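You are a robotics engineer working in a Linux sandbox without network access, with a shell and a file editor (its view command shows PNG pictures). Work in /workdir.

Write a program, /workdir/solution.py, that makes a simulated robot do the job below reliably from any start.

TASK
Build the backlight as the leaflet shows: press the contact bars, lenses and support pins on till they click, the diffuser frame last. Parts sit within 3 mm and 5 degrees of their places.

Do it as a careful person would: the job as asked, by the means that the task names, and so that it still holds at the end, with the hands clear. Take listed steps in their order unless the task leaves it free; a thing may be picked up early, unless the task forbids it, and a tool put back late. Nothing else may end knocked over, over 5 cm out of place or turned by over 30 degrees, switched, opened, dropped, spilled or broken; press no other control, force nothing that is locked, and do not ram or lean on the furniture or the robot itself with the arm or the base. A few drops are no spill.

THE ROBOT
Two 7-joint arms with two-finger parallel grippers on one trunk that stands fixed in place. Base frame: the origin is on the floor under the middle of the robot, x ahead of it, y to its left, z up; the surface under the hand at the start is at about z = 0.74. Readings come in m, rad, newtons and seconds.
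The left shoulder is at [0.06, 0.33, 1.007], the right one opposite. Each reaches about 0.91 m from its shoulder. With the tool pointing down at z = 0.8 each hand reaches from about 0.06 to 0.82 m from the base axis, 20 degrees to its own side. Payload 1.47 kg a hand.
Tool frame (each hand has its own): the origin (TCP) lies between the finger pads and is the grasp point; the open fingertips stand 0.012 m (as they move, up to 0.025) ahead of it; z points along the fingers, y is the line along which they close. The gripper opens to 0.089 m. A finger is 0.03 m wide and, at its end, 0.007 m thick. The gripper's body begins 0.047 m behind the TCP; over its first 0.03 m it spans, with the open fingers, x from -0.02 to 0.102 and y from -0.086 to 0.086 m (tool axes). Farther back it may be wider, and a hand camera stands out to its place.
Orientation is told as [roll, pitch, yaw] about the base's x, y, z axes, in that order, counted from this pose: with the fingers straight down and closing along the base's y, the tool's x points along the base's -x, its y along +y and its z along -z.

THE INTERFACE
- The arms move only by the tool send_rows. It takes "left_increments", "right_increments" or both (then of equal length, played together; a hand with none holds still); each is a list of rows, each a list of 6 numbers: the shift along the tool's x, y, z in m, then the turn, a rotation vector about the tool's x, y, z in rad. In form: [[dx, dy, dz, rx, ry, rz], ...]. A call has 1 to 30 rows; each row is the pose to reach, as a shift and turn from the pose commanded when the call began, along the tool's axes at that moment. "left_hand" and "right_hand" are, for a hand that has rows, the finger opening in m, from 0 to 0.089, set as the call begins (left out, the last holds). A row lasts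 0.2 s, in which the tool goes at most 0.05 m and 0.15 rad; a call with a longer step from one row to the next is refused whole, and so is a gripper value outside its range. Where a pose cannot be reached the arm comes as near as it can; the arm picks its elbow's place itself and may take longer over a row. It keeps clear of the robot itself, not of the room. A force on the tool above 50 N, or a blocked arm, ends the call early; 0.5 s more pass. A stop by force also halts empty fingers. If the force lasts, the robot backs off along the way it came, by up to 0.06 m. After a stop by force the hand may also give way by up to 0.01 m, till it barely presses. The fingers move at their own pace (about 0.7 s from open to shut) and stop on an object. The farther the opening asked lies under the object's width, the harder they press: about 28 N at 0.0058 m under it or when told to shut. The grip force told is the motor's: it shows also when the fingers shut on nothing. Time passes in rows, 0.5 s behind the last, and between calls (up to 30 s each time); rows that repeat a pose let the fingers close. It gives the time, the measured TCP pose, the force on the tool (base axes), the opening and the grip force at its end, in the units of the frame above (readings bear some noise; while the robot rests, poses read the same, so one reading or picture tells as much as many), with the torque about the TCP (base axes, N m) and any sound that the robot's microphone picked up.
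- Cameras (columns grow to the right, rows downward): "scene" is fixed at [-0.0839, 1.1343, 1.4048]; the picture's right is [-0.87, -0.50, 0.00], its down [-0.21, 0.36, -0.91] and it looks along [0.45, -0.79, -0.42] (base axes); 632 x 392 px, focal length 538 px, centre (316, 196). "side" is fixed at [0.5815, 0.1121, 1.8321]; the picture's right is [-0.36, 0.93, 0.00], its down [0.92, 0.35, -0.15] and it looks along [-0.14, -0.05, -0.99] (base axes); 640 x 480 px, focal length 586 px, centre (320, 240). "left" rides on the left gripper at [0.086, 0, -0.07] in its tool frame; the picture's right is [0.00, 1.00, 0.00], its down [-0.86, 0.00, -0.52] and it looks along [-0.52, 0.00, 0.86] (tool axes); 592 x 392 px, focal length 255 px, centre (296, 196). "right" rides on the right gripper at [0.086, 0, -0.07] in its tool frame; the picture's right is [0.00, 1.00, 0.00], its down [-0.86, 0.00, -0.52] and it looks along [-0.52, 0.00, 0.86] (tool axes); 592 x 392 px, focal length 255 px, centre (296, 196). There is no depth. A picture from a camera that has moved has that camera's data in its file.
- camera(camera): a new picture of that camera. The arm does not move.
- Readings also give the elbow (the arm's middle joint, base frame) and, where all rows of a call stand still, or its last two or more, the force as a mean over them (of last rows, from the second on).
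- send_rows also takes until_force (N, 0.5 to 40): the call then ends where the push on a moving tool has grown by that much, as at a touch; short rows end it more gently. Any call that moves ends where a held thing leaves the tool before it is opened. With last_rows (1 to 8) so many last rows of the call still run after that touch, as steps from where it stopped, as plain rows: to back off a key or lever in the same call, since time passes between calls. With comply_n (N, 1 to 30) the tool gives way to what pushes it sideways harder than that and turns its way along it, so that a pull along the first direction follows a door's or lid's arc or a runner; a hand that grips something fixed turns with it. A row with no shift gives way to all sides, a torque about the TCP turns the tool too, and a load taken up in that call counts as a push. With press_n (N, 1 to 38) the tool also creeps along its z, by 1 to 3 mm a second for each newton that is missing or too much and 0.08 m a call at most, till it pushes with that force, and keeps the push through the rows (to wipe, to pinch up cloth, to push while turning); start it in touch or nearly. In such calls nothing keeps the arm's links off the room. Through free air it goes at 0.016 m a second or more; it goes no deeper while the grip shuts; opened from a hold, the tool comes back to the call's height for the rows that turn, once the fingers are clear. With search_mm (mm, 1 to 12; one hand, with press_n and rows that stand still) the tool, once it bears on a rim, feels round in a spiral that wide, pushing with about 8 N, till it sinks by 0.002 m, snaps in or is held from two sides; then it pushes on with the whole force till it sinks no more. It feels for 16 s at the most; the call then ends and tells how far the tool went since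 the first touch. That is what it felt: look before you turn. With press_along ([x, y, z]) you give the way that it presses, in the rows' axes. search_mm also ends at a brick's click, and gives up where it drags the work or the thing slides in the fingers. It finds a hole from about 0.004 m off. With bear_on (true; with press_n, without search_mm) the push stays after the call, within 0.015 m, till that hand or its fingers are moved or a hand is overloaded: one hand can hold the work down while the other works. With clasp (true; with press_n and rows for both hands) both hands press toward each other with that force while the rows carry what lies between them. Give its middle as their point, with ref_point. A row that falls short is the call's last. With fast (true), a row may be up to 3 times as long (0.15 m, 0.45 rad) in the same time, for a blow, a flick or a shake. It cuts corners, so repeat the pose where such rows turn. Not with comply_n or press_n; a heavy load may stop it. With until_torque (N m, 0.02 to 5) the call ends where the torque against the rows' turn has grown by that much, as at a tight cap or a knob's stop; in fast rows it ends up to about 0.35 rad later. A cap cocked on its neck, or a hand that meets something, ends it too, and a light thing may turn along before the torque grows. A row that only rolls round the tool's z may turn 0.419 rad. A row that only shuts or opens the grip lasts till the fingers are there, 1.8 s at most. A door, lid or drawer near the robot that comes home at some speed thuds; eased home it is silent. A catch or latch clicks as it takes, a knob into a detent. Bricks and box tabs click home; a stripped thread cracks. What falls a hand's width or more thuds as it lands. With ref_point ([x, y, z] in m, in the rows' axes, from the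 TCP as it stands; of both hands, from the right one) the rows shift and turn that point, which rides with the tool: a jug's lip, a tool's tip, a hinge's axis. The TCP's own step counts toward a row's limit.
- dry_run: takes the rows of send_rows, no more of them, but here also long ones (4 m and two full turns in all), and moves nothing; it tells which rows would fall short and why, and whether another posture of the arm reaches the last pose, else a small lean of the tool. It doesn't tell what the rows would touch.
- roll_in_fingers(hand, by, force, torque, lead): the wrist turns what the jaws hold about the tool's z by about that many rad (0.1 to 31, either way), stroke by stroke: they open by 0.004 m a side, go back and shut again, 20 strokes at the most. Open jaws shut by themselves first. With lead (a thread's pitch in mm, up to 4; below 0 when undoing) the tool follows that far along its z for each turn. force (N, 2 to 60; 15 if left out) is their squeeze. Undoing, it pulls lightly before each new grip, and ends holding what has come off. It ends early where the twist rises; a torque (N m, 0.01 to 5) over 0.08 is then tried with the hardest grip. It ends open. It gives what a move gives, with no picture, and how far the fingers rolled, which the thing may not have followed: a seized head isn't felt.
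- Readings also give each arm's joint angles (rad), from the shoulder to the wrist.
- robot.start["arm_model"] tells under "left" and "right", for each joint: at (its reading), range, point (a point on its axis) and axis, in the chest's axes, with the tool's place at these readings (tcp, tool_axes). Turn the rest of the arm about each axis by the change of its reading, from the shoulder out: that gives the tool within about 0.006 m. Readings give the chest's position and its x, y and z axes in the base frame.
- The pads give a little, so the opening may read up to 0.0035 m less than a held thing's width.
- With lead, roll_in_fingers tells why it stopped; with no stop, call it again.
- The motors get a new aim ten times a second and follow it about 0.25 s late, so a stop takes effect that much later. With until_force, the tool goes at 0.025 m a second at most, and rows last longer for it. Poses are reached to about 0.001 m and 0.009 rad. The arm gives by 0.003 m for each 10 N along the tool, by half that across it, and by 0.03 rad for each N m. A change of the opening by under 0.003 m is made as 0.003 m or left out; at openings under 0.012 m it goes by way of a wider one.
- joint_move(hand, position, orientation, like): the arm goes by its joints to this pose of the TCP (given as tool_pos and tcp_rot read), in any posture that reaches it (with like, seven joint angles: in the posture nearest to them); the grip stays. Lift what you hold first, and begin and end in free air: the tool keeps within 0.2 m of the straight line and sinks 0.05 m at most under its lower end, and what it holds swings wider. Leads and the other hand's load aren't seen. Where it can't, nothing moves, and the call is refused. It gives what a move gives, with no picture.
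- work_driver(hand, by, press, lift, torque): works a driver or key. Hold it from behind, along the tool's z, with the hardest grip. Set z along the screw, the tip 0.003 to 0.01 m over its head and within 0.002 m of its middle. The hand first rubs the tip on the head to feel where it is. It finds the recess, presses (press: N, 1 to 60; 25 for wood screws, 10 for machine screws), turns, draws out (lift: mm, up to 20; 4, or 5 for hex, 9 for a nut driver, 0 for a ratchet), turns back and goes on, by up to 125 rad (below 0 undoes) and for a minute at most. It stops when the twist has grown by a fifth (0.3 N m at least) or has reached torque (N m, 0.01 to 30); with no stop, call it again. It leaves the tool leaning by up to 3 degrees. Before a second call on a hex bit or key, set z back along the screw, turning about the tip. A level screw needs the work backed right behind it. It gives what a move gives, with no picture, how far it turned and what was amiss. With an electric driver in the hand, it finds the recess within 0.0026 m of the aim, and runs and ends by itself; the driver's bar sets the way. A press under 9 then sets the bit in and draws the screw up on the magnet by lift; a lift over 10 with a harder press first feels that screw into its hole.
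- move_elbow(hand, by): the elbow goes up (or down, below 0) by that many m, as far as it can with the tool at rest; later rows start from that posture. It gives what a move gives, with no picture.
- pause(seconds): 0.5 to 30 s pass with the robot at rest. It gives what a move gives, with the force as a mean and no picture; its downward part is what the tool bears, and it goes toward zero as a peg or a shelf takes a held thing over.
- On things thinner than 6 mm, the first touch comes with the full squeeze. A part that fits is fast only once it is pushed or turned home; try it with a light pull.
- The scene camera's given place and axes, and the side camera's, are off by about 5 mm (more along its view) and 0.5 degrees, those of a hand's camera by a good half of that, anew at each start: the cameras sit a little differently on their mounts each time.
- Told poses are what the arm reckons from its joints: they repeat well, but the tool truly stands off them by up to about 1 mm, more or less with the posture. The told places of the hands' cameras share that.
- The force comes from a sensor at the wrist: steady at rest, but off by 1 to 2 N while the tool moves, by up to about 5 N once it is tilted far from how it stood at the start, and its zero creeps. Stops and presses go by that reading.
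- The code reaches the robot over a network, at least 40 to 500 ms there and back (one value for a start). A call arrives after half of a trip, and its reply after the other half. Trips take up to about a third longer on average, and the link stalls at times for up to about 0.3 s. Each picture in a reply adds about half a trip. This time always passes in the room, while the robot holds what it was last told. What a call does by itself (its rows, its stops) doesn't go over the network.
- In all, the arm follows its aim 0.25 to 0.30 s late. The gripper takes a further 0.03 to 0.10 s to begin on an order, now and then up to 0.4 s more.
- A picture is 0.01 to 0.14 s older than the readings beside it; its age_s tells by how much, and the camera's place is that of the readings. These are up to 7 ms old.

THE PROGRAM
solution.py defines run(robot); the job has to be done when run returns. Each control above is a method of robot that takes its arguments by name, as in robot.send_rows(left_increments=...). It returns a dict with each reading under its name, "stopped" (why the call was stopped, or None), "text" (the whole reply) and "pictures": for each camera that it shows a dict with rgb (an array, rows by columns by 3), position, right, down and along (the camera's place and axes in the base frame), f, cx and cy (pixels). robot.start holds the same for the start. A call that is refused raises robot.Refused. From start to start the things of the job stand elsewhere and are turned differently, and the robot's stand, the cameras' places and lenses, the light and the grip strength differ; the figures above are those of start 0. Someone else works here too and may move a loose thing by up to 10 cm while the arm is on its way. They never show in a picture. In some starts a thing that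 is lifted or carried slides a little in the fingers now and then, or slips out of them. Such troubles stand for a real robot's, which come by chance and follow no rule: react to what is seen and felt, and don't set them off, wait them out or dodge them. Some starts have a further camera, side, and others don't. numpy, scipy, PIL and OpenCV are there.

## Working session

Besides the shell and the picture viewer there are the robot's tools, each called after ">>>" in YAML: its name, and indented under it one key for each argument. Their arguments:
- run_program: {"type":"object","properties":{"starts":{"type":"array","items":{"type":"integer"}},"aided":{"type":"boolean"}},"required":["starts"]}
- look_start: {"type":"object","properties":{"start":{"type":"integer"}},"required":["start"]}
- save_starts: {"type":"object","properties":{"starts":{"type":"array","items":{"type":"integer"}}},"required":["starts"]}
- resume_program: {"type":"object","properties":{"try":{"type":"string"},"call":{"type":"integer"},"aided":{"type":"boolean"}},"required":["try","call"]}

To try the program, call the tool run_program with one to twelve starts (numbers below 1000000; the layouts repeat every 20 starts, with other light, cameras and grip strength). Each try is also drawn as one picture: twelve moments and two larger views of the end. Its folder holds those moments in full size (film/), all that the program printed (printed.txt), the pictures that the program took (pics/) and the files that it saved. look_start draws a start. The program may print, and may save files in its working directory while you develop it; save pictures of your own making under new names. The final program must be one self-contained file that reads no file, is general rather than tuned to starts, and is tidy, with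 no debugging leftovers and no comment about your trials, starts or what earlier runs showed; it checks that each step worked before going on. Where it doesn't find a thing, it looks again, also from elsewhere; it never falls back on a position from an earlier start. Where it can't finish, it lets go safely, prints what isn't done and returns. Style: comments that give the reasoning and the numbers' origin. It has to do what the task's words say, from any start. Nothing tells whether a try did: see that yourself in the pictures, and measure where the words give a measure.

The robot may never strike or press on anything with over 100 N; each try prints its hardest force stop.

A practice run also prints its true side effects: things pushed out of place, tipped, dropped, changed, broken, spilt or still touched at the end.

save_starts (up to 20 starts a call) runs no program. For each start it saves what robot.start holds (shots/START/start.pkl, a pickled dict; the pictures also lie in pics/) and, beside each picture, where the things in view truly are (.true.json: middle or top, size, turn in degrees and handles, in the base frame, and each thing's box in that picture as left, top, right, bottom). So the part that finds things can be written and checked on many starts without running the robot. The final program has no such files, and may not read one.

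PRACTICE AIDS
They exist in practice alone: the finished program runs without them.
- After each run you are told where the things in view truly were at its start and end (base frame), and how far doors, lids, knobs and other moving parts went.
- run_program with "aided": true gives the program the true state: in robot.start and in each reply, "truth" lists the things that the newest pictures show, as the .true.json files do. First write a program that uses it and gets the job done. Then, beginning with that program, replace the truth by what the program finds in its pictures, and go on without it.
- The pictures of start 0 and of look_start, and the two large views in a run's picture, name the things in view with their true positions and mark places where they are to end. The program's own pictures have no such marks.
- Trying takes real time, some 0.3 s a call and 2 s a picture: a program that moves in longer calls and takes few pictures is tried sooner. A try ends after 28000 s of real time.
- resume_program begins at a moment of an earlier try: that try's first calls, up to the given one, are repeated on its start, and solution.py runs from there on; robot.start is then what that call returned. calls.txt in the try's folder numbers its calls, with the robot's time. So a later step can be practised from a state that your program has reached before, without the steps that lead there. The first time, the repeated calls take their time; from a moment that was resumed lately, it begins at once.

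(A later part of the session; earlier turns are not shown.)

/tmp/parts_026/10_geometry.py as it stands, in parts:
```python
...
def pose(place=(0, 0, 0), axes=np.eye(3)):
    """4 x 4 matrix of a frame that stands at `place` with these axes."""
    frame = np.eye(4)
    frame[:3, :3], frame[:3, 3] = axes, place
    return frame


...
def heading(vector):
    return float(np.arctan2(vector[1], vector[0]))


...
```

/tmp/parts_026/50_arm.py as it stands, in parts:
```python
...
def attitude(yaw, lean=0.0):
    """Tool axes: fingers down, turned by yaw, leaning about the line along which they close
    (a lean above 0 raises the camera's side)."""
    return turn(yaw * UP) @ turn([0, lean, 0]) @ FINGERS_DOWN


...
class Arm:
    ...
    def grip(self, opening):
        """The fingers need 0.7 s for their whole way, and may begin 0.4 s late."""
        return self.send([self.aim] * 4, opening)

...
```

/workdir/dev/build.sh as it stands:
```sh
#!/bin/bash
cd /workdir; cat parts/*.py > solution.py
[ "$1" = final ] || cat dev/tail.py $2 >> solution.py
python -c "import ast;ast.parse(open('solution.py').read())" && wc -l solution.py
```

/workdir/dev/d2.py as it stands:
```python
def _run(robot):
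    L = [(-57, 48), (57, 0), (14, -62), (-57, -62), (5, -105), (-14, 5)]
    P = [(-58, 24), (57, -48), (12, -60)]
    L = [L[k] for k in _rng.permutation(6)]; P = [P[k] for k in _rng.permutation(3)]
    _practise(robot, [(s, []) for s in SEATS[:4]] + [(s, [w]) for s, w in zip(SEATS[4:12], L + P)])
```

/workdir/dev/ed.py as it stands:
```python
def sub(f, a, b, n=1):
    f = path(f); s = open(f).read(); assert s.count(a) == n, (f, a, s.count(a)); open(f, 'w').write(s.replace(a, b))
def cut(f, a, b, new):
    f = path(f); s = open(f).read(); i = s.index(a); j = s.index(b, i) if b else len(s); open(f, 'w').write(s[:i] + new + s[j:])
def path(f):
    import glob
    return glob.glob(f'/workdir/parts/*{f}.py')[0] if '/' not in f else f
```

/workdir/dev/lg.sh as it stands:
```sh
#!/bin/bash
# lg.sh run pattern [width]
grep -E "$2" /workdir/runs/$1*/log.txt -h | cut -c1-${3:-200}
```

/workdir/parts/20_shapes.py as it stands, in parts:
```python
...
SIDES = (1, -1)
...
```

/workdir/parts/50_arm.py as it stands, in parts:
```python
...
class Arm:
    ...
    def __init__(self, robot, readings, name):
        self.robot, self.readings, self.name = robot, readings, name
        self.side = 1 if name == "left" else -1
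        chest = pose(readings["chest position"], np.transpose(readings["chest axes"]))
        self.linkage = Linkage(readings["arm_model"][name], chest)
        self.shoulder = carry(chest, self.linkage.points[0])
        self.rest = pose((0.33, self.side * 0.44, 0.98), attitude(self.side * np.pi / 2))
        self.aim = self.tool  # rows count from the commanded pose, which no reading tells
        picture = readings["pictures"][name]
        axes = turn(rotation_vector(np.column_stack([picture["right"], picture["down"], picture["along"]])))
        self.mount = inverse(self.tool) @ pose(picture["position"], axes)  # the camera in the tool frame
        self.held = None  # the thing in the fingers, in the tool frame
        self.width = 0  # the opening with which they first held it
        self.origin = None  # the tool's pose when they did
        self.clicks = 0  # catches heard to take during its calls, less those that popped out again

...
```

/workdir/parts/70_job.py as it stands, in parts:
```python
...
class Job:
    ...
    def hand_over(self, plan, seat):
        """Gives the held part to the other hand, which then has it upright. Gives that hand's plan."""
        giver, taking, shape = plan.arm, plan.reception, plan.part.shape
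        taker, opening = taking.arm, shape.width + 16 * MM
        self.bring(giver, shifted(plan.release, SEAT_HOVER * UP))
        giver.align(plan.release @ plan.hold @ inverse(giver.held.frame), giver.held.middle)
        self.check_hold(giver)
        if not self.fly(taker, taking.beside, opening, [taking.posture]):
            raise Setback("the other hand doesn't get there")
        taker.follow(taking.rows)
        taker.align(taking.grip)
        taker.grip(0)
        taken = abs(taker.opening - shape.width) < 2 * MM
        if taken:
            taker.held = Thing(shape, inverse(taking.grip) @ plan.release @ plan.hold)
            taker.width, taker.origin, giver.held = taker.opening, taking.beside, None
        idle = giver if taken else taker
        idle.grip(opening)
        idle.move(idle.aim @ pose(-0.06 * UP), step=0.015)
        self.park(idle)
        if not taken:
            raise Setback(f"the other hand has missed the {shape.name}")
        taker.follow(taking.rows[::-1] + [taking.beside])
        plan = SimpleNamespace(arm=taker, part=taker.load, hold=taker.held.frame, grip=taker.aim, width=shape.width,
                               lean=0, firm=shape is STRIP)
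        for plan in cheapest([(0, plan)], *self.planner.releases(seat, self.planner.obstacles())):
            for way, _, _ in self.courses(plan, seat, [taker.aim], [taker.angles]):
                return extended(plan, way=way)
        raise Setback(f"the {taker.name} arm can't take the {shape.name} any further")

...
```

```bash
cd /workdir; for r in 027_start143 027_start144; do echo == $r; dev/lg.sh $r "FLIP|Setback|handed|plan|confirm|SEATED|held|REFUSED|fall short|Traceback" 170 | head -60; done
```

```text
== 027_start143
[37 p11 92s] confirm strip [306.2, -94.5, 760.5] t0 h0.1 -> strip [306.5, -94.7, 760.1] t0 h-0.1 s0.71  TRUE strip err[0.5, 0.3, 0.1] t0 y-90.0
[42 p11 108s]   plan right hand over [0, 0] open27 grip [307.0, -67.0, 779.0] yaw-90 lean0 release [361.0, -19.0, 883.0] yaw-243 lean-0
[47 p12 115s] FLIP hand over
[61 p12 148s]   handed to left seat w 0.018 [28.0, -0.0, 20.2, 127.3, 127.3, 0.0]
[66 p12 162s] FLIPPED strip [307.1, -95.1, 763.8] t0 h179.9
[73 p14 172s] confirm strip [307.1, -95.1, 763.8] t0 h179.9 -> strip [306.9, -96.0, 760.7] t180 h0.0 s0.72  TRUE strip err[0.9, 0.0, 0.7] t180 y90.0
[78 p14 196s]   plan right hand over [0, 0] open27 grip [307.0, -68.0, 780.0] yaw-90 lean0 release [361.0, -19.0, 883.0] yaw-243 lean-0
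[100 p15 239s]   handed to left seat w 0.018 [28.0, 0.0, 20.2, -127.3, 127.3, 0.0]
[103 p16 246s]   held s0.77 [27.4, -0.0, 19.4, -127.2, 127.3, -0.1]  TRUE strip err[0.9, 0.4, 0.3] t0 y-90.0 pan [473.5, -94.2, 750.0, 0.0, 0.0, 0.1]
[112 p17 261s] SEATED strip [506.2, -94.0, 760.8] t0 h0.0  TRUE strip err[0.2, 1.0, -0.2] t0 y-90.0
[118 p19 270s] confirm strip [354.9, -94.6, 760.5] t0 h0.0 -> strip [354.5, -94.3, 760.4] t0 h0.0 s0.75  TRUE strip err[0.5, 0.7, 0.4] t0 y-90.0
[123 p19 289s]   plan right seat [0, 0] open27 grip [354.0, -94.0, 780.0] yaw-270 lean0 release [440.0, -94.0, 780.0] yaw-270 lean0
[130 p21 300s]   held s0.72 [-0.2, -0.0, 19.9, 127.2, -127.3, -0.1]  TRUE strip err[0.2, 0.4, 0.5] t0 y-90.0 pan [473.2, -94.3, 749.9, 0.0, 0.0, 0.1]
[139 p22 314s] SEATED strip [440.3, -93.6, 761.0] t0 h0.1  TRUE strip err[0.3, 1.4, -0.0] t0 y-90.0
[148 p24 330s] confirm bar [328.6, 157.6, 754.8] t0 h-90.2 -> bar [330.0, 155.6, 755.4] t0 h-90.1 s0.62  TRUE bar err[0.0, 0.6, 0.4] t0 y-90.0
[152 p24 341s]   plan left hand over [0, -6] open25 grip [304.0, 156.0, 778.0] yaw-180 lean-6 release [318.0, 31.0, 883.0] yaw88 lean0
[158 p25 350s] FLIP hand over
[174 p25 384s]   handed to right relay w 0.016 [-28.0, -0.0, 26.7, 127.3, 127.3, 0.0]
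[179 p25 393s] FLIPPED bar [348.3, -93.5, 756.6] t0 h-119.9
[187 p27 404s] confirm bar [348.3, -93.5, 756.6] t0 h-119.9 -> bar [347.0, -92.6, 756.0] t180 h59.9 s0.65  TRUE bar err[0.0, 0.4, 1.0] t180 y60.0
[191 p27 420s]   plan right hand over [0, 0] open25 grip [371.0, -107.0, 777.0] yaw-210 lean0 release [361.0, -21.0, 883.0] yaw-243 lean-0
[200 p28 435s]     send_rows  heard: thud | stopped in row 18 (right hand): the held thing left the tool; the commanded pose is now the measured one [360.9, -20.4, 903.3]
[200 p28 435s] Setback the right arm was stopped in row 18 (right hand): the held thing left the tool; the commanded pose is now the measured one
[211 p31 456s] confirm bar [346.8, 58.6, 755.4] t180 h-146.3 -> bar [347.0, 58.3, 755.8] t180 h-146.2 s0.67  TRUE bar err[-0.0, 0.3, 0.8] t180 y34.0
[219 p33 478s] confirm bar [347.0, 58.3, 755.8] t180 h-146.2 -> bar [347.0, 58.4, 756.0] t180 h-146.3 s0.67  TRUE bar err[0.0, 0.4, 1.0] t180 y34.0
[223 p33 492s]   plan right hand over [0, 0] open25 grip [331.0, 82.0, 777.0] yaw-56 lean0 release [361.0, -21.0, 883.0] yaw-243 lean-0
[242 p34 534s]   handed to left relay w 0.016 [28.0, -0.0, 26.7, -127.3, -127.3, 0.0]
[256 p36 560s] confirm bar [348.2, -94.3, 758.2] t0 h120.1 -> bar [348.1, -94.2, 756.0] t0 h120.2 s0.80  TRUE bar err[0.1, 0.8, 1.0] t0 y-60.0
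[262 p36 588s]   plan right seat [0, 0] open25 grip [348.0, -94.0, 777.0] yaw-150 lean0 release [473.0, -11.0, 789.0] yaw-180 lean0
[270 p38 602s]   held s0.59 [0.2, 0.0, 27.3, 127.2, -126.9, -0.5]  TRUE bar err[-1.0, 1.0, 0.3] t0 y-90.0 pan [473.3, -94.5, 750.3, 0.0, 0.0, 0.1]
[277 p38 617s] SEATED bar [473.2, -11.5, 767.8] t0 h90.1  TRUE bar err[-0.8, 0.5, -19.2] t0 y-90.0
[287 p40 631s] confirm bar [330.6, 226.3, 754.6] t0 h-89.8 -> bar [329.8, 225.7, 754.7] t0 h-89.9 s0.69  TRUE bar err[-0.2, 0.7, -0.3] t0 y-90.0
[291 p40 641s]   plan left hand over [0, 0] open25 grip [358.0, 226.0, 776.0] yaw-180 lean0 release [361.0, 15.0, 867.0] yaw-180 lean0
[297 p41 650s] FLIP hand over
[313 p41 680s]   handed to right relay w 0.0108 [28.0, -0.0, 26.6, 127.3, 127.3, -0.0]
[319 p41 694s] FLIPPED bar [313.5, 25.2, 755.2] t0 h30.0
[327 p43 706s] confirm bar [313.5, 25.2, 755.2] t0 h30.0 -> bar [313.9, 24.7, 758.2] t90 h30.0 s0.66  TRUE bar err[-0.1, 0.7, 0.2] t90 y6.0
[331 p43 722s]   plan right hand over [0, 0] open20 grip [328.0, 0.0, 777.0] yaw-60 lean0 release [315.0, -25.0, 865.0] yaw-151 lean-0
[350 p44 759s]   handed to left relay w 0.016 [-28.0, 0.0, 26.7, 127.3, 127.3, -0.0]
[367 p46 785s] confirm bar [348.1, -94.9, 756.1] t0 h-59.7 -> bar [349.1, -94.7, 755.8] t0 h-59.7 s0.81  TRUE bar err[0.1, 0.3, 0.8] t0 y-60.0
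[373 p46 814s]   plan right seat [0, 0] open25 grip [349.0, -95.0, 777.0] yaw-150 lean0 release [473.0, -178.0, 789.0] yaw-180 lean-0
[383 p48 829s]   held s0.66 [-0.8, -0.1, 27.5, -127.1, -127.2, 0.2]  TRUE bar err[-0.7, 1.1, -0.5] t0 y-90.0 pan [472.6, -94.5, 750.2, 0.0, 0.0, -0.0]
[390 p48 843s] SEATED bar [472.6, -177.5, 767.7] t0 h90.0  TRUE bar err[-0.4, 0.5, -19.3] t0 y-90.0
[393 p48 849s] cpu {'t': 849, 'calibrate': 8, 'take_in': 103, 'get_ready': 29, 'confirm': 7, 'choose': 2, 'lower': 0, 'pick': 1, 'hand_over': 1, 'refit': 0, 'fit_held': 0
== 027_start144
[37 p11 90s] confirm strip [354.4, -45.1, 760.5] t0 h0.1 -> strip [354.3, -44.6, 760.4] t0 h0.1 s0.60  TRUE strip err[0.3, 0.4, 0.4] t0 y-90.0
[40 p11 99s]   plan left hand over [0, 0] open27 grip [354.0, -73.0, 780.0] yaw-270 lean0 release [361.0, 19.0, 882.0] yaw-243 lean0
[48 p12 111s] FLIP hand over
[61 p12 144s]   handed to right seat w 0.0179 [28.0, 0.0, 20.2, -127.3, 127.3, -0.0]
[66 p12 155s] FLIPPED strip [354.2, -44.5, 771.9] t0 h180.0
[73 p14 165s] confirm strip [354.2, -44.5, 771.9] t0 h180.0 -> strip [354.5, -43.4, 760.7] t180 h0.0 s0.84  TRUE strip err[0.5, -0.4, 0.7] t180 y90.0
[76 p14 184s]   plan right hand over [0, 0] open27 grip [354.0, -15.0, 780.0] yaw-90 lean0 release [361.0, -19.0, 882.0] yaw-243 lean-0
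[94 p15 226s]   handed to left seat w 0.0176 [28.0, -0.0, 20.2, 127.3, -127.3, 0.0]
[97 p16 233s]   held s0.69 [26.3, 0.0, 16.7, -125.3, 125.4, -4.2]  TRUE strip err[-0.1, 0.1, -0.1] t4 y-90.0 pan [472.7, -44.3, 749.8, 0.0, 0.0, 0.0]
[97 p16 233s] Setback the LED strip has slid too far up between the fingers
[112 p18 280s] confirm strip [306.6, -45.0, 760.8] t0 h0.0 -> strip [306.4, -44.9, 760.5] t0 h-0.1 s0.62  TRUE strip err[0.4, 0.1, 0.5] t0 y-90.0
[117 p18 304s]   plan right seat [0, 0] open27 grip [306.0, -45.0, 780.0] yaw-90 lean0 release [506.0, -44.0, 780.0] yaw-90 lean0
[124 p20 316s]   held s0.87 [-0.1, -0.0, 20.1, 127.3, 127.2, 0.1]  TRUE strip err[0.5, -0.1, 0.8] t0 y-90.0 pan [473.6, -45.6, 750.3, 0.0, 0.0, 0.0]
[136 p21 335s] SEATED strip [506.7, -45.3, 761.3] t0 h0.1  TRUE strip err[0.7, -0.3, 0.3] t0 y-90.0
[142 p23 344s] confirm strip [331.9, 139.2, 778.7] t4 h89.8 -> strip [333.1, 137.7, 752.4] t0 h89.2 s0.50  TRUE strip err[2.1, -1.3, -8.6] t9 y0.0
[147 p23 363s]   plan left seat [0, 0] open27 grip [333.0, 138.0, 775.0] yaw-181 lean0 release [441.0, -45.0, 784.0] yaw-270 lean0
[155 p25 379s]   held s0.31 [0.9, -0.8, 20.8, 125.9, -127.5, -1.2]  TRUE strip err[0.4, -0.3, -5.7] t9 y-90.0 pan [473.2, -44.9, 750.0, 0.0, 0.0, -0.1]
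[164 p26 393s] SEATED strip [440.1, -44.6, 760.8] t0 h-0.1  TRUE strip err[0.1, 0.4, -0.2] t0 y-90.0
[171 p28 404s] confirm bar [330.3, 205.5, 755.5] t0 h-90.0 -> bar [329.9, 205.3, 755.4] t0 h-90.0 s0.73  TRUE bar err[-0.1, 0.3, 0.4] t0 y-90.0
[175 p28 417s]   plan left hand over [0, 0] open25 grip [358.0, 205.0, 777.0] yaw-180 lean0 release [361.0, 21.0, 883.0] yaw-243 lean0
[182 p29 428s] FLIP hand over
[195 p29 460s]   handed to right relay w 0.016 [28.0, -0.0, 26.7, 127.3, 127.3, 0.0]
[202 p29 472s] FLIPPED bar [348.0, -44.1, 756.5] t0 h-90.2
[210 p31 484s] confirm bar [348.0, -44.1, 756.5] t0 h-90.2 -> bar [346.6, -44.0, 756.1] t180 h89.7 s0.80  TRUE bar err[0.6, 0.0, 1.1] t180 y90.0
[214 p31 502s]   plan right hand over [0, 0] open25 grip [375.0, -44.0, 777.0] yaw-180 lean0 release [361.0, -21.0, 883.0] yaw-243 lean-0
[238 p32 550s]   handed to left relay w 0.016 [28.0, -0.0, 26.7, 127.3, 127.3, -0.0]
[251 p34 574s] confirm bar [348.0, -44.5, 754.1] t0 h-180.0 -> bar [348.0, -43.8, 755.8] t0 h180.0 s0.76  TRUE bar err[0.0, 0.2, 0.8] t0 y180.0
[255 p34 591s]   plan left seat [0, 0] open25 grip [348.0, -44.0, 777.0] yaw90 lean0 release [473.0, 38.0, 788.0] yaw-180 lean0
[264 p36 607s]   held s0.60 [-0.8, -0.0, 27.6, -127.2, -127.0, 0.4]  TRUE bar err[-0.7, -0.4, -0.6] t0 y-90.0 pan [473.6, -44.9, 750.2, 0.0, 0.0, 0.1]
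[271 p36 623s] SEATED bar [473.5, 38.1, 767.7] t0 h90.1  TRUE bar err[0.5, -0.9, -19.3] t0 y-90.0
[279 p38 634s] confirm bar [330.1, 276.2, 755.1] t0 h-90.0 -> bar [329.7, 275.0, 755.3] t0 h-90.1 s0.74  TRUE bar err[-0.3, 0.0, 0.3] t0 y-90.0
[283 p38 645s]   plan left hand over [0, 0] open25 grip [358.0, 275.0, 777.0] yaw-180 lean0 release [362.0, 15.0, 867.0] yaw-180 lean0
[289 p39 655s] FLIP hand over
[305 p39 687s]   handed to right relay w 0.0109 [28.0, -0.0, 26.6, 127.3, 127.3, 0.0]
[310 p39 697s] FLIPPED bar [348.8, -44.6, 754.4] t0 h-90.2
[318 p41 709s] confirm bar [348.8, -44.6, 754.4] t0 h-90.2 -> bar [350.3, -44.7, 758.6] t90 h89.7 s0.79  TRUE bar err[1.3, -0.7, 0.6] t90 y5.0
[322 p41 729s]   plan right hand over [0, 0] open20 grip [378.0, -45.0, 777.0] yaw-180 lean0 release [362.0, -13.0, 865.0] yaw-180 lean-0
[344 p42 770s]   handed to left relay w 0.016 [28.0, 0.0, 26.7, 127.3, 127.3, 0.0]
[360 p44 798s] confirm bar [348.7, -44.7, 755.1] t0 h-179.7 -> bar [348.7, -44.0, 755.4] t0 h-179.7 s0.76  TRUE bar err[-0.3, 0.0, 0.4] t0 y-180.0
[364 p44 812s]   plan left seat [0, 0] open25 grip [349.0, -44.0, 777.0] yaw-270 lean0 release [474.0, -128.0, 789.0] yaw-180 lean-0
[377 p46 834s]   held s0.61 [-0.8, 0.0, 26.8, -127.0, -127.4, 0.1]  TRUE bar err[-0.2, 0.1, -0.1] t0 y-90.0 pan [472.6, -43.5, 750.3, 0.0, 0.0, -0.0]
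[384 p46 849s] SEATED bar [472.5, -126.5, 767.8] t0 h90.0  TRUE bar err[-0.5, 1.5, -20.2] t0 y-90.0
[387 p46 857s] cpu {'t': 857, 'calibrate': 8, 'take_in': 98, 'get_ready': 29, 'confirm': 6, 'choose': 2, 'lower': 0, 'pick': 1, 'hand_over': 1, 'refit': 0, 'fit_held': 0,
```

```bash
cd /workdir; python - <<'E'
exec(open('dev/ed.py').read())
sub('job','''            taker.width, taker.origin, giver.held = taker.opening, taking.beside, None
''','''            taker.width, giver.held = taker.opening, None
            taker.origin = min((pose(plan.part.middle, attitude(heading(side * plan.grip[:3, 0]))) @ pose(-taker.held.middle)
                                for side in SIDES), key=taker.strain)
''')
sub('arm',"self.origin = None  # the tool's pose when they did","self.origin = None  # the tool's pose at which it would lie where it came from")
E
dev/build.sh dev "dev/drop.py dev/d2.py"
```

```text
2637 solution.py
```

>>> run_program:
  starts: [161,167,174]
  aided: true

```text
start 161: the program ran to its end; ended at 2550 s after 1247 calls; force stops 0; side effects: none; picture: runs/028_start161/film.png
truly, at the start (base frame, m): led strip middle [0.306, 0.005, 0.761], turned -90.0 degrees; led strip middle [0.354, 0.005, 0.761], turned -90.0 degrees; led lens middle [0.473, -0.195, 0.754], turned -90.0 degrees; led lens middle [0.473, -0.25, 0.754], turned -90.0 degrees; led lens middle [0.6, -0.276, 0.744], turned 52.0 degrees; led lens middle [0.352, -0.152, 0.754], turned 115.0 degrees; led lens middle [0.578, -0.389, 0.744], turned -131.0 degrees; led lens middle [0.528, -0.305, 0.754], turned -90.0 degrees; support pin middle [0.403, -0.21, 0.759], turned -90.0 degrees; contact bar middle [0.356, 0.399, 0.755], turned -81.0 degrees; support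 pin middle [0.314, -0.274, 0.757], turned 68.0 degrees; contact bar middle [0.329, 0.232, 0.755], turned 98.0 degrees; diffuser frame middle [0.504, 0.341, 0.761], turned -91.0 degrees; backlight work board middle [0.428, 0.025, 0.766], turned -90.0 degrees; backlight pan middle [0.473, 0.005, 0.764], turned -90.0 degrees; backlight leaflet middle [0.726, 0.032, 0.873], turned -87.0 degrees
truly, at the end (base frame, m): led strip middle [0.53, -0.024, 0.776], turned -83.0 degrees; led strip middle [0.505, 0.019, 0.762], turned -90.0 degrees; led lens middle [0.528, -0.086, 0.758], turned 13.0 degrees; led lens middle [0.521, 0.023, 0.771], turned -61.0 degrees; led lens middle [0.505, -0.029, 0.766], turned 82.0 degrees; led lens middle [0.505, 0.019, 0.766], turned 73.0 degrees; led lens middle [0.527, -0.024, 0.778], turned 5.0 degrees; led lens middle [0.505, 0.067, 0.766], turned -60.0 degrees; support pin middle [0.472, 0.043, 0.769], turned 88.0 degrees; contact bar middle [0.524, -0.08, 0.779], turned -90.0 degrees; support pin middle [0.317, -0.261, 0.757], turned -21.0 degrees; contact bar middle [0.534, 0.059, 0.762], turned 0.0 degrees; diffuser frame middle [0.502, 0.356, 0.761], turned -91.0 degrees
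[1099 p187 2234s] GiveUp rounds
[1244 p198 2543s] GiveUp a part has popped out and doesn't go home again
[1247 p198 2550s] Not fitted: 1 x lens, 2 x support pin, 1 x diffuser frame.

start 167: the program ran to its end; ended at 5046 s after 2333 calls; force stops 0; side effects: none; picture: runs/028_start167/film.png
truly, at the start (base frame, m): led strip middle [0.456, 0.005, 0.761], turned -90.0 degrees; led strip middle [0.504, 0.005, 0.761], turned -90.0 degrees; led lens middle [0.623, -0.195, 0.754], turned -90.0 degrees; led lens middle [0.623, -0.25, 0.754], turned -90.0 degrees; led lens middle [0.714, -0.293, 0.754], turned -101.0 degrees; led lens middle [0.458, -0.22, 0.754], turned 95.0 degrees; led lens middle [0.462, -0.257, 0.754], turned 27.0 degrees; led lens middle [0.678, -0.305, 0.754], turned -90.0 degrees; support pin middle [0.553, -0.21, 0.759], turned -90.0 degrees; contact bar middle [0.48, 0.325, 0.755], turned -90.0 degrees; support pin middle [0.503, -0.28, 0.757], turned -63.0 degrees; contact bar middle [0.481, 0.224, 0.755], turned -91.0 degrees; diffuser frame middle [0.633, 0.293, 0.761], turned -90.0 degrees; backlight work board middle [0.578, 0.025, 0.766], turned -90.0 degrees; backlight pan middle [0.623, 0.005, 0.764], turned -90.0 degrees
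truly, at the end (base frame, m): led strip middle [0.589, 0.004, 0.762], turned -90.0 degrees; led strip middle [0.655, 0.004, 0.762], turned -90.0 degrees; led lens middle [0.589, 0.052, 0.766], turned -83.0 degrees; led lens middle [0.674, -0.101, 0.758], turned -67.0 degrees; led lens middle [0.589, 0.004, 0.766], turned -86.0 degrees; led lens middle [0.655, -0.044, 0.766], turned 129.0 degrees; led lens middle [0.655, 0.004, 0.766], turned 43.0 degrees; led lens middle [0.655, 0.052, 0.766], turned -60.0 degrees; support pin middle [0.568, 0.05, 0.76], turned 64.0 degrees; contact bar middle [0.622, -0.079, 0.767], turned -90.0 degrees; support pin middle [0.622, 0.028, 0.769], turned 176.0 degrees; contact bar middle [0.622, 0.087, 0.767], turned -90.0 degrees; diffuser frame middle [0.633, 0.293, 0.761], turned -90.0 degrees
[781 p136 1480s] GiveUp rounds
[2331 p530 5039s] GiveUp no support pin is to be found
[2333 p530 5046s] Not fitted: 1 x lens, 1 x support pin, 1 x diffuser frame.

start 174: the program ran to its end; ended at 2031 s after 1105 calls; force stops 0; side effects: none; picture: runs/028_start174/film.png
truly, at the start (base frame, m): led strip middle [0.306, -0.145, 0.761], turned -90.0 degrees; led strip middle [0.354, -0.145, 0.761], turned -90.0 degrees; led lens middle [0.473, -0.345, 0.754], turned -90.0 degrees; led lens middle [0.473, -0.4, 0.754], turned -90.0 degrees; led lens middle [0.6, -0.461, 0.744], turned -176.0 degrees; led lens middle [0.274, -0.306, 0.754], turned 57.0 degrees; led lens middle [0.324, -0.426, 0.754], turned 57.0 degrees; led lens middle [0.528, -0.455, 0.754], turned -90.0 degrees; support pin middle [0.403, -0.36, 0.759], turned -90.0 degrees; contact bar middle [0.33, 0.175, 0.755], turned -90.0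 degrees; support pin middle [0.403, -0.43, 0.759], turned -90.0 degrees; contact bar middle [0.33, 0.105, 0.755], turned -90.0 degrees; diffuser frame middle [0.483, 0.143, 0.761], turned -90.0 degrees; backlight pan middle [0.473, -0.145, 0.764], turned -90.0 degrees; backlight work board middle [0.428, -0.125, 0.766], turned -90.0 degrees; backlight leaflet middle [0.741, -0.122, 0.873], turned -91.0 degrees
truly, at the end (base frame, m): led strip middle [0.439, -0.145, 0.762], turned -90.0 degrees; led strip middle [0.505, -0.145, 0.762], turned -90.0 degrees; led lens middle [0.505, -0.097, 0.766], turned -59.0 degrees; led lens middle [0.439, -0.097, 0.766], turned -127.0 degrees; led lens middle [0.505, -0.145, 0.766], turned -154.0 degrees; led lens middle [0.439, -0.145, 0.766], turned 72.0 degrees; led lens middle [0.505, -0.193, 0.766], turned 71.0 degrees; led lens middle [0.525, -0.25, 0.758], turned -115.0 degrees; support pin middle [0.472, -0.12, 0.769], turned -79.0 degrees; contact bar middle [0.472, -0.227, 0.767], turned -90.0 degrees; support pin middle [0.472, -0.168, 0.769], turned -55.0 degrees; contact bar middle [0.472, -0.061, 0.767], turned -90.0 degrees; diffuser frame middle [0.483, 0.143, 0.761], turned -90.0 degrees; backlight pan middle [0.472, -0.144, 0.764], turned -90.0 degrees; backlight work board middle [0.428, -0.125, 0.766], turned -90.0 degrees
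[865 p157 1617s] GiveUp rounds
[1105 p190 2031s] Not fitted: 1 x lens, 1 x diffuser frame.
```

```bash
cd /workdir; for r in 028_start161; do echo == $r; dev/lg.sh $r "DROP|Setback|plan|SEATED|REFUSED|drag|heard|GiveUp" 150 | sed -e 's/TRUE//' | tail -n +12 | head -130; done
```

```text
== 028_start161
[167 p30 320s] DROP lens [477.9, -97.7, 796.7] t0 h14.9 rel [5.0, -105.0, 46.0]
[169 p30 324s] Setback dropped on purpose
[208 p40 410s]   plan None
[208 p40 410s]   drag lens [485.4, -98.9, 757.8] t180 h180.0 rel [13.0, -106.0, 7.0]
[219 p40 440s]   dragged to lens [526.3, -99.3, 757.8] t180 h180.0
[219 p40 440s] Setback no grip fits the lens where it lies
[227 p42 458s]   plan None
[227 p42 458s]   drag lens [519.2, -99.8, 757.8] t180 h180.0 rel [46.0, -107.0, 8.0]
[235 p42 478s]   dragged to lens [528.1, -100.4, 757.8] t180 h180.0
[235 p42 478s] Setback no grip fits the lens where it lies
[243 p44 491s]   plan None
[243 p44 491s]   drag lens [525.5, -99.9, 758.1] t180 h180.0 rel [53.0, -107.0, 8.0]
[243 p44 491s]   dragged to lens [525.5, -99.9, 758.1] t180 h180.0
[243 p44 491s] Setback no grip fits the lens where it lies
[257 p46 525s]   plan right seat [0, 0] open27 grip [529.0, -304.0, 776.0] yaw-90 lean0 release [506.0, 55.0, 789.0] yaw-60 lean0
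[268 p48 548s]     send_rows {'press_n': 21} heard: snap [505.1, 54.1, 787.7] [-0.4, -1.3, 19.6]
[272 p48 555s] SEATED lens [505.0, 54.1, 766.5] t0 h0.0   lens err[-0.0, -1.9, -20.5] t0 y-60.0
[296 p52 604s]   plan right seat [0, 0] open27 grip [352.0, -151.0, 777.0] yaw-270 lean0 release [505.0, 6.0, 788.0] yaw-270 lean0
[303 p53 616s] DROP lens [457.8, 10.8, 795.9] t0 h0.2 rel [-14.0, 5.0, 46.0]
[305 p53 620s] Setback dropped on purpose
[329 p58 677s]   plan right relay [1, 4, 32] open27 grip [459.0, 11.0, 785.0] yaw0 lean32 release [313.0, -25.0, 781.0] yaw-30 lean32
[352 p61 717s]   plan right seat [0, 0] open27 grip [314.0, -25.0, 777.0] yaw-90 lean0 release [505.0, 6.0, 788.0] yaw-105 lean0
[367 p63 740s]     send_rows {'press_n': 21} heard: snap [505.3, 6.9, 788.6] [-2.5, -3.3, 22.7]
[371 p63 748s] SEATED lens [504.8, 6.1, 766.4] t0 h-0.1   lens err[-0.2, 0.1, -19.6] t0 y73.0
[383 p65 772s]   plan right seat [0, 0] open27 grip [473.0, -250.0, 777.0] yaw90 lean0 release [505.0, -42.0, 788.0] yaw-255 lean0
[391 p66 785s] DROP lens [485.8, -55.3, 796.1] t0 h15.1 rel [14.0, -61.0, 46.0]
[393 p66 789s] Setback dropped on purpose
[432 p76 875s]   plan None
[448 p80 924s] Setback no grip fits the lens where it lies
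[456 p82 950s]   plan None
[456 p82 950s]   drag lens [525.7, -99.9, 758.0] t180 h180.0 rel [54.0, -106.0, 8.0]
[456 p82 950s]   dragged to lens [525.7, -99.9, 758.0] t180 h180.0
[456 p82 950s] Setback no grip fits the lens where it lies
[526 p90 1093s]   plan None
[526 p90 1093s]   drag lens [578.2, -388.6, 744.9] t0 h0.0 rel [107.0, -395.0, -5.0]
[537 p90 1116s]   dragged to lens [565.3, -401.6, 744.9] t0 h0.0
[537 p90 1116s] Setback no grip fits the lens where it lies
[557 p94 1154s]   plan right seat [-7.5, 0.0] open27 grip [607.0, -276.0, 767.0] yaw-180 lean0 release [511.0, -38.0, 788.0] yaw-150 lean0
[574 p96 1182s]     send_rows {'press_n': 21} heard: snap [512.4, -37.3, 787.8] [0.2, -0.8, 20.1]
[578 p96 1189s] SEATED lens [504.7, -41.7, 766.3] t0 h0.2   lens err[0.7, 0.3, -19.7] t0 y82.0
[590 p98 1216s]   plan right seat [-11, 0] open27 grip [576.0, -399.0, 767.0] yaw75 lean0 release [444.0, 45.0, 788.0] yaw-240 lean0
[597 p99 1230s] DROP lens [415.2, -56.1, 796.1] t0 h45.3 rel [-56.0, -62.0, 46.0]
[599 p99 1233s] Setback dropped on purpose
[622 p105 1279s]   plan None
[630 p107 1299s] Setback no grip fits the lens where it lies
[646 p111 1338s]   plan None
[654 p113 1357s] Setback no grip fits the lens where it lies
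[662 p115 1375s]   plan None
[662 p115 1375s]   drag lens [485.8, -55.7, 758.2] t0 h0.0 rel [14.0, -62.0, 8.0]
[669 p115 1396s]   dragged to lens [472.9, -42.1, 758.2] t0 h0.0
[669 p115 1396s] Setback no grip fits the lens where it lies
[681 p117 1423s]   plan right relay [1, 4, 26] open27 grip [475.0, -45.0, 785.0] yaw-45 lean26 release [345.0, 6.0, 781.0] yaw-30 lean26
[704 p120 1468s]   plan right seat [0, 0] open27 grip [348.0, 6.0, 777.0] yaw-255 lean0 release [438.0, 54.0, 788.0] yaw-255 lean0
[715 p122 1487s]     send_rows {'press_n': 21} heard: snap [439.4, 54.6, 788.5] [-1.6, -1.9, 22.3]
[719 p122 1494s] SEATED lens [438.9, 53.9, 766.3] t0 h0.0   lens err[0.9, -0.1, -19.7] t0 y-59.0
[727 p124 1505s]   plan None
[727 p124 1505s]   drag lens [414.0, -58.0, 758.4] t0 h0.0 rel [-58.0, -64.0, 9.0]
[737 p124 1527s]   dragged to lens [417.4, -42.4, 758.4] t0 h0.0
[737 p124 1527s] Setback no grip fits the lens where it lies
[749 p126 1550s]   plan right relay [1.0, 2.7, 26.0] open27 grip [418.0, -47.0, 786.0] yaw-180 lean26 release [348.0, 7.0, 782.0] yaw-120 lean26
[779 p129 1599s]   plan right seat [0, 0] open27 grip [347.0, 6.0, 776.0] yaw-90 lean0 release [439.0, 6.0, 788.0] yaw-105 lean0
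[786 p130 1610s] DROP lens [414.8, 54.2, 796.3] t0 h-14.9 rel [-57.0, 48.0, 46.0]
[788 p130 1614s] Setback dropped on purpose
[820 p137 1690s]   plan right relay [1.0, 1.7, 20.0] open27 grip [419.0, 54.0, 787.0] yaw-180 lean20 release [314.0, 10.0, 783.0] yaw-120 lean20
[842 p140 1730s]   plan right seat [0, 0] open27 grip [312.0, 7.0, 777.0] yaw-90 lean0 release [439.0, 6.0, 788.0] yaw-105 lean0
[853 p142 1750s]     send_rows {'press_n': 21} heard: snap [439.6, 4.6, 788.8] [-1.1, -1.8, 20.6]
[857 p142 1757s] SEATED lens [439.1, 4.5, 766.4] t0 h-0.1   lens err[0.1, -1.5, -18.6] t0 y-7.0
[865 p144 1769s]   plan None
[865 p144 1769s]   drag lens [525.5, -102.4, 758.7] t180 h180.0 rel [54.0, -107.0, 9.0]
[871 p144 1790s]     send_rows {'press_n': 4} heard: pop [545.4, -37.6, 782.2] [1.1, -0.2, -0.3]
[872 p144 1791s]   dragged to lens [526.9, -43.6, 758.7] t180 h180.0
[872 p144 1791s] Setback no grip fits the lens where it lies
[935 p159 1914s]   plan right seat [7.5, 0.0] open27 grip [438.0, 61.0, 788.0] yaw-90 lean0 release [439.0, -51.0, 788.0] yaw-90 lean0
[940 p160 1922s]     send_rows  heard: pop [438.8, 60.7, 828.3] [1.1, 0.2, -0.6]
[941 p160 1924s] DROP lens [528.9, 4.2, 796.4] t0 h-0.2 rel [57.0, -0.0, 46.0]
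[943 p160 1928s] Setback dropped on purpose
[967 p165 1982s]   plan right seat [-4, 0] open27 grip [505.0, 15.0, 788.0] yaw90 lean0 release [439.0, -48.0, 788.0] yaw90 lean0
[972 p166 1989s] Setback the fingers met something 25 mm too soon
[984 p168 2014s]   plan right seat [11, -12] open27 grip [504.0, 61.0, 791.0] yaw-90 lean-12 release [436.0, -39.0, 791.0] yaw-240 lean-12
[989 p169 2021s] Setback the fingers met something 8 mm too soon
[1001 p171 2046s]   plan right seat [-7.5, 0.0] open27 grip [505.0, 59.0, 788.0] yaw90 lean0 release [439.0, -51.0, 788.0] yaw90 lean0
[1006 p172 2053s] Setback the fingers met something 10 mm too soon
[1018 p174 2078s]   plan right seat [7.5, 0.0] open27 grip [505.0, 59.0, 788.0] yaw-90 lean0 release [439.0, -51.0, 788.0] yaw-90 lean0
[1025 p175 2087s] Setback the fingers met something 10 mm too soon
[1037 p177 2114s]   plan right seat [-11, 12] open27 grip [505.0, 61.0, 791.0] yaw90 lean12 release [444.0, -41.0, 791.0] yaw-150 lean12
[1042 p178 2121s] Setback the fingers met something 6 mm too soon
[1054 p180 2149s]   plan right relay [1, 4, 32] open27 grip [504.0, 68.0, 793.0] yaw-255 lean32 release [346.0, 3.0, 781.0] yaw-120 lean32
[1059 p181 2156s] Setback the fingers met something 6 mm too soon
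[1073 p183 2190s]   plan left relay [1, 4, 32] open27 grip [504.0, 68.0, 793.0] yaw90 lean32 release [313.0, -24.0, 781.0] yaw60 lean32
[1078 p184 2197s] Setback the fingers met something 5 mm too soon
[1090 p186 2222s]   plan left relay [-1, 4, -26] open27 grip [504.0, 66.0, 792.0] yaw-90 lean-26 release [311.0, -26.0, 781.0] yaw-120 lean-26
[1099 p187 2234s] Setback the fingers met something 6 mm too soon
[1099 p187 2234s] GiveUp rounds
[1113 p189 2268s]   plan right seat [0, 0] open23 grip [405.0, -195.0, 776.0] yaw-255 lean0 release [472.0, 28.0, 787.0] yaw-195 lean0
[1124 p190 2285s] DROP pin [528.4, -43.7, 795.8] t0 h59.6 rel [56.0, -48.0, 46.0]
[1126 p190 2288s] Setback dropped on purpose
[1153 p196 2349s]   plan right seat [11, -20] open19 grip [476.0, -44.0, 784.0] yaw-210 lean-20 release [470.0, 29.0, 790.0] yaw-195 lean-20
[1168 p198 2373s]     send_rows {'press_n': 21} heard: snap [469.8, 43.6, 789.5] [-2.2, -1.3, 21.5]
[1244 p198 2543s] GiveUp a part has popped out and doesn't go home again
[1247 p198 2550s] cpu {'t': 2550, 'calibrate': 9, 'take_in': 279, 'get_ready': 31, 'confirm': 46, 'choose': 38, 'refit': 0, 'lower': 0, 'pick': 1, 'fi
```

```bash
cd /workdir; for r in 028_start167 028_start174; do echo == $r; dev/lg.sh $r "DROP|Setback|plan [rl]|SEATED|REFUSED|  drag |pop|thud|GiveUp" 130 | grep -v "on purpose\|no grip fits" | sed -e 's/TRUE.*//; s/ open.*//' | tail -n +9 | cut -c1-100; done
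```

```text
== 028_start167
[152 p29 290s]   plan right seat [0, 0]
[159 p30 302s] DROP lens [565.5, 53.8, 795.7] t0 h14.8 rel [-57.0, 48.0, 46.0]
[191 p37 359s]   plan right seat [0, 0]
[211 p39 391s] SEATED lens [655.9, 54.4, 767.4] t0 h0.0  
[223 p41 412s]   plan right seat [0, 0]
[234 p42 428s] DROP lens [627.7, -98.0, 797.7] t0 h14.9 rel [5.0, -104.0, 47.0]
[267 p50 496s]   drag lens [627.1, -98.9, 759.1] t0 h0.0 rel [4.0, -105.0, 8.0]
[290 p54 548s]   drag lens [666.6, -99.6, 759.0] t0 h0.0 rel [44.0, -106.0, 8.0]
[305 p56 581s]   drag lens [674.6, -99.6, 758.7] t0 h0.0 rel [52.0, -106.0, 8.0]
[317 p58 612s]   plan right seat [0, 0]
[336 p60 643s] SEATED lens [655.5, 5.6, 767.0] t0 h0.0  
[348 p62 664s]   plan right seat [0, 0]
[355 p63 676s] DROP lens [608.7, 10.4, 796.7] t0 h14.8 rel [-14.0, 5.0, 46.0]
[381 p68 735s]   plan right relay [-1, 4, 55]
[411 p71 783s]   plan right seat [0, 0]
[429 p73 811s] SEATED lens [655.0, -42.2, 766.8] t0 h-0.0  
[441 p75 836s]   plan right relay [1, 4, 20]
[464 p78 872s]   plan right seat [0, 0]
[473 p79 884s] DROP lens [565.4, -56.3, 796.7] t0 h0.2 rel [-57.0, -62.0, 46.0]
[498 p85 935s]   drag lens [565.0, -56.2, 759.0] t0 h0.0 rel [-57.0, -62.0, 9.0]
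[517 p87 986s]   plan right relay [1.0, 1.7, 26.0]
[543 p90 1031s]   plan right seat [0, 0]
[564 p92 1062s] SEATED lens [589.2, 53.6, 767.0] t0 h0.1  
[584 p96 1097s]   plan right seat [11, 0]
[591 p97 1110s] DROP lens [635.7, -56.2, 796.7] t0 h15.1 rel [13.0, -62.0, 46.0]
[630 p107 1189s]   drag lens [635.7, -56.2, 758.8] t0 h0.0 rel [13.0, -62.0, 8.0]
[651 p109 1239s]   plan right relay [-1.0, 2.7, -20.0]
[678 p112 1280s]   plan right seat [0, 0]
[693 p114 1306s] SEATED lens [589.5, 4.4, 767.0] t0 h-0.1  
[709 p118 1334s]   drag lens [674.7, -100.7, 758.6] t0 h0.0 rel [52.0, -105.0, 8.0]
[717 p120 1350s]   drag lens [674.1, -100.2, 758.4] t0 h0.0 rel [52.0, -104.0, 8.0]
[725 p122 1366s]   drag lens [674.4, -100.2, 758.8] t0 h0.0 rel [52.0, -104.0, 8.0]
[733 p124 1384s]   drag lens [674.4, -100.4, 758.5] t0 h0.0 rel [52.0, -105.0, 8.0]
[741 p126 1400s]   drag lens [674.5, -100.2, 758.6] t0 h0.0 rel [52.0, -104.0, 8.0]
[749 p128 1416s]   drag lens [674.6, -100.3, 758.7] t0 h0.0 rel [52.0, -105.0, 8.0]
[757 p130 1432s]   drag lens [674.5, -100.4, 758.6] t0 h0.0 rel [52.0, -105.0, 8.0]
[765 p132 1449s]   drag lens [674.3, -100.2, 759.0] t0 h0.0 rel [52.0, -104.0, 8.0]
[773 p134 1465s]   drag lens [674.3, -100.1, 758.9] t0 h0.0 rel [52.0, -104.0, 8.0]
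[781 p136 1480s]   drag lens [674.2, -100.5, 758.6] t0 h0.0 rel [52.0, -105.0, 8.0]
[781 p136 1480s] GiveUp rounds
[793 p138 1510s]   plan right seat [0, 0]
[800 p139 1522s] DROP pin [564.1, 29.0, 796.4] t0 h0.1 rel [-58.0, 25.0, 46.0]
[826 p144 1581s]   plan right relay [1.0, 1.7, 26.0]
[833 p145 1594s] Setback the fingers closed to 1.3 mm on the support pin
[853 p149 1633s]   plan right stand [-11, 0]
[876 p152 1674s]   plan right seat [0, 0]
[893 p154 1703s] SEATED pin [622.7, 28.3, 765.0] t0 h0.1  
[901 p156 1714s]   drag pin [567.8, 31.8, 759.0] t0 h0.0 rel [-55.0, 28.0, 8.0]
[1004 p182 1908s]   drag pin [570.1, 31.9, 759.0] t0 h0.0 rel [-53.0, 28.0, 8.0]
[1019 p184 1945s]   drag pin [568.7, 42.8, 760.7] t90 h97.3 rel [-54.0, 39.0, 10.0]
[1034 p186 1980s]   drag pin [568.2, 42.3, 761.2] t90 h86.2 rel [-54.0, 38.0, 11.0]
[1049 p188 2016s]   drag pin [567.5, 41.6, 760.9] t90 h86.3 rel [-55.0, 37.0, 10.0]
[1511 p311 3106s]   plan left seat [0, 0]
[1512 p312 3106s] Setback the support pin is no longer where it was
[1869 p409 3958s]   drag pin [549.1, 118.4, 757.4] t90 h-0.9 rel [-73.0, 114.0, 7.0]
[2331 p530 5039s] GiveUp no support pin is to be found
== 028_start174
[154 p29 298s]   plan right seat [0, 0]
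[161 p30 309s] DROP lens [530.4, -143.9, 797.4] t0 h29.7 rel [57.0, -0.0, 47.0]
[190 p36 374s]   plan right relay [-1.0, 2.7, -20.0]
[218 p39 416s]   plan right seat [0, 0]
[237 p41 444s] SEATED lens [505.4, -95.9, 766.9] t0 h0.1  
[249 p43 465s]   plan right seat [0, 0]
[256 p44 476s] DROP lens [487.0, -205.9, 797.4] t0 h29.9 rel [14.0, -62.0, 47.0]
[288 p51 534s]   plan right seat [-11, 0]
[304 p53 561s] SEATED lens [505.4, -144.1, 766.7] t0 h-0.0  
[316 p55 582s]   plan right seat [0, 0]
[326 p56 596s] DROP lens [458.4, -138.8, 796.3] t0 h30.2 rel [-14.0, 5.0, 46.0]
[352 p61 652s]   plan right seat [11, -20]
[366 p63 675s] SEATED lens [505.5, -191.9, 767.0] t0 h0.1  
[374 p65 685s]   drag lens [485.6, -206.0, 758.8] t0 h0.0 rel [13.0, -62.0, 8.0]
[397 p67 726s]   plan right relay [1, 4, 26]
[424 p70 765s]   plan right seat [0, 0]
[431 p71 776s] DROP lens [415.5, -96.0, 796.7] t0 h-0.1 rel [-57.0, 48.0, 46.0]
[471 p80 865s]   plan right relay [1.0, 1.7, 20.0]
[495 p83 906s]   plan right seat [0, 0]
[510 p85 929s] SEATED lens [439.0, -95.9, 766.5] t0 h0.0  
[522 p87 948s]   plan right seat [0, 0]
[531 p88 961s] DROP lens [415.0, -206.0, 796.4] t0 h45.1 rel [-57.0, -62.0, 46.0]
[572 p97 1050s]   plan right seat [11, -12]
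[591 p99 1078s] SEATED lens [439.3, -144.0, 766.6] t0 h0.1  
[615 p105 1118s]   drag lens [415.2, -205.8, 758.8] t0 h0.0 rel [-57.0, -62.0, 9.0]
[739 p134 1366s]   plan right relay [1.0, 2.7, 26.0]
[761 p137 1406s]   plan right seat [0, 0]
[768 p138 1417s] DROP lens [477.2, -249.3, 796.2] t0 h-14.7 rel [5.0, -105.0, 46.0]
[790 p143 1460s]   drag lens [476.6, -248.4, 758.5] t0 h0.0 rel [4.0, -105.0, 8.0]
[817 p147 1514s]   drag lens [516.0, -250.3, 758.3] t0 h0.0 rel [44.0, -106.0, 8.0]
[833 p149 1543s]   drag lens [524.5, -251.0, 757.6] t0 h0.0 rel [52.0, -107.0, 8.0]
[841 p151 1563s]   drag lens [524.6, -250.3, 758.7] t0 h0.0 rel [52.0, -106.0, 9.0]
[849 p153 1583s]   drag lens [524.5, -250.4, 758.1] t0 h0.0 rel [52.0, -107.0, 8.0]
[857 p155 1600s]   drag lens [524.3, -250.7, 758.1] t0 h0.0 rel [52.0, -107.0, 8.0]
[865 p157 1617s]   drag lens [524.7, -250.5, 758.3] t0 h0.0 rel [52.0, -107.0, 8.0]
[865 p157 1617s] GiveUp rounds
[877 p159 1644s]   plan right seat [0, 0]
[888 p160 1659s] DROP pin [414.1, -119.9, 796.6] t0 h60.2 rel [-58.0, 24.0, 46.0]
[914 p165 1710s]   plan right relay [1.0, 2.7, 26.0]
[941 p168 1752s]   plan right seat [0, 0]
[958 p170 1778s] SEATED pin [472.2, -120.6, 764.5] t0 h0.1  
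[970 p172 1796s]   plan right seat [0, 0]
[979 p173 1809s] DROP pin [483.7, -204.3, 795.9] t0 h59.7 rel [11.0, -60.0, 46.0]
[1007 p180 1857s]   drag pin [483.7, -204.9, 758.3] t0 h0.0 rel [11.0, -60.0, 8.0]
[1030 p182 1911s]   plan right relay [-11, 20]
[1052 p185 1952s]   plan right stand [-7.5, -6.0]
[1082 p188 1996s]   plan right seat [0, -6]
[1102 p190 2025s] SEATED pin [472.5, -168.0, 764.7] t0 h0.2  
```

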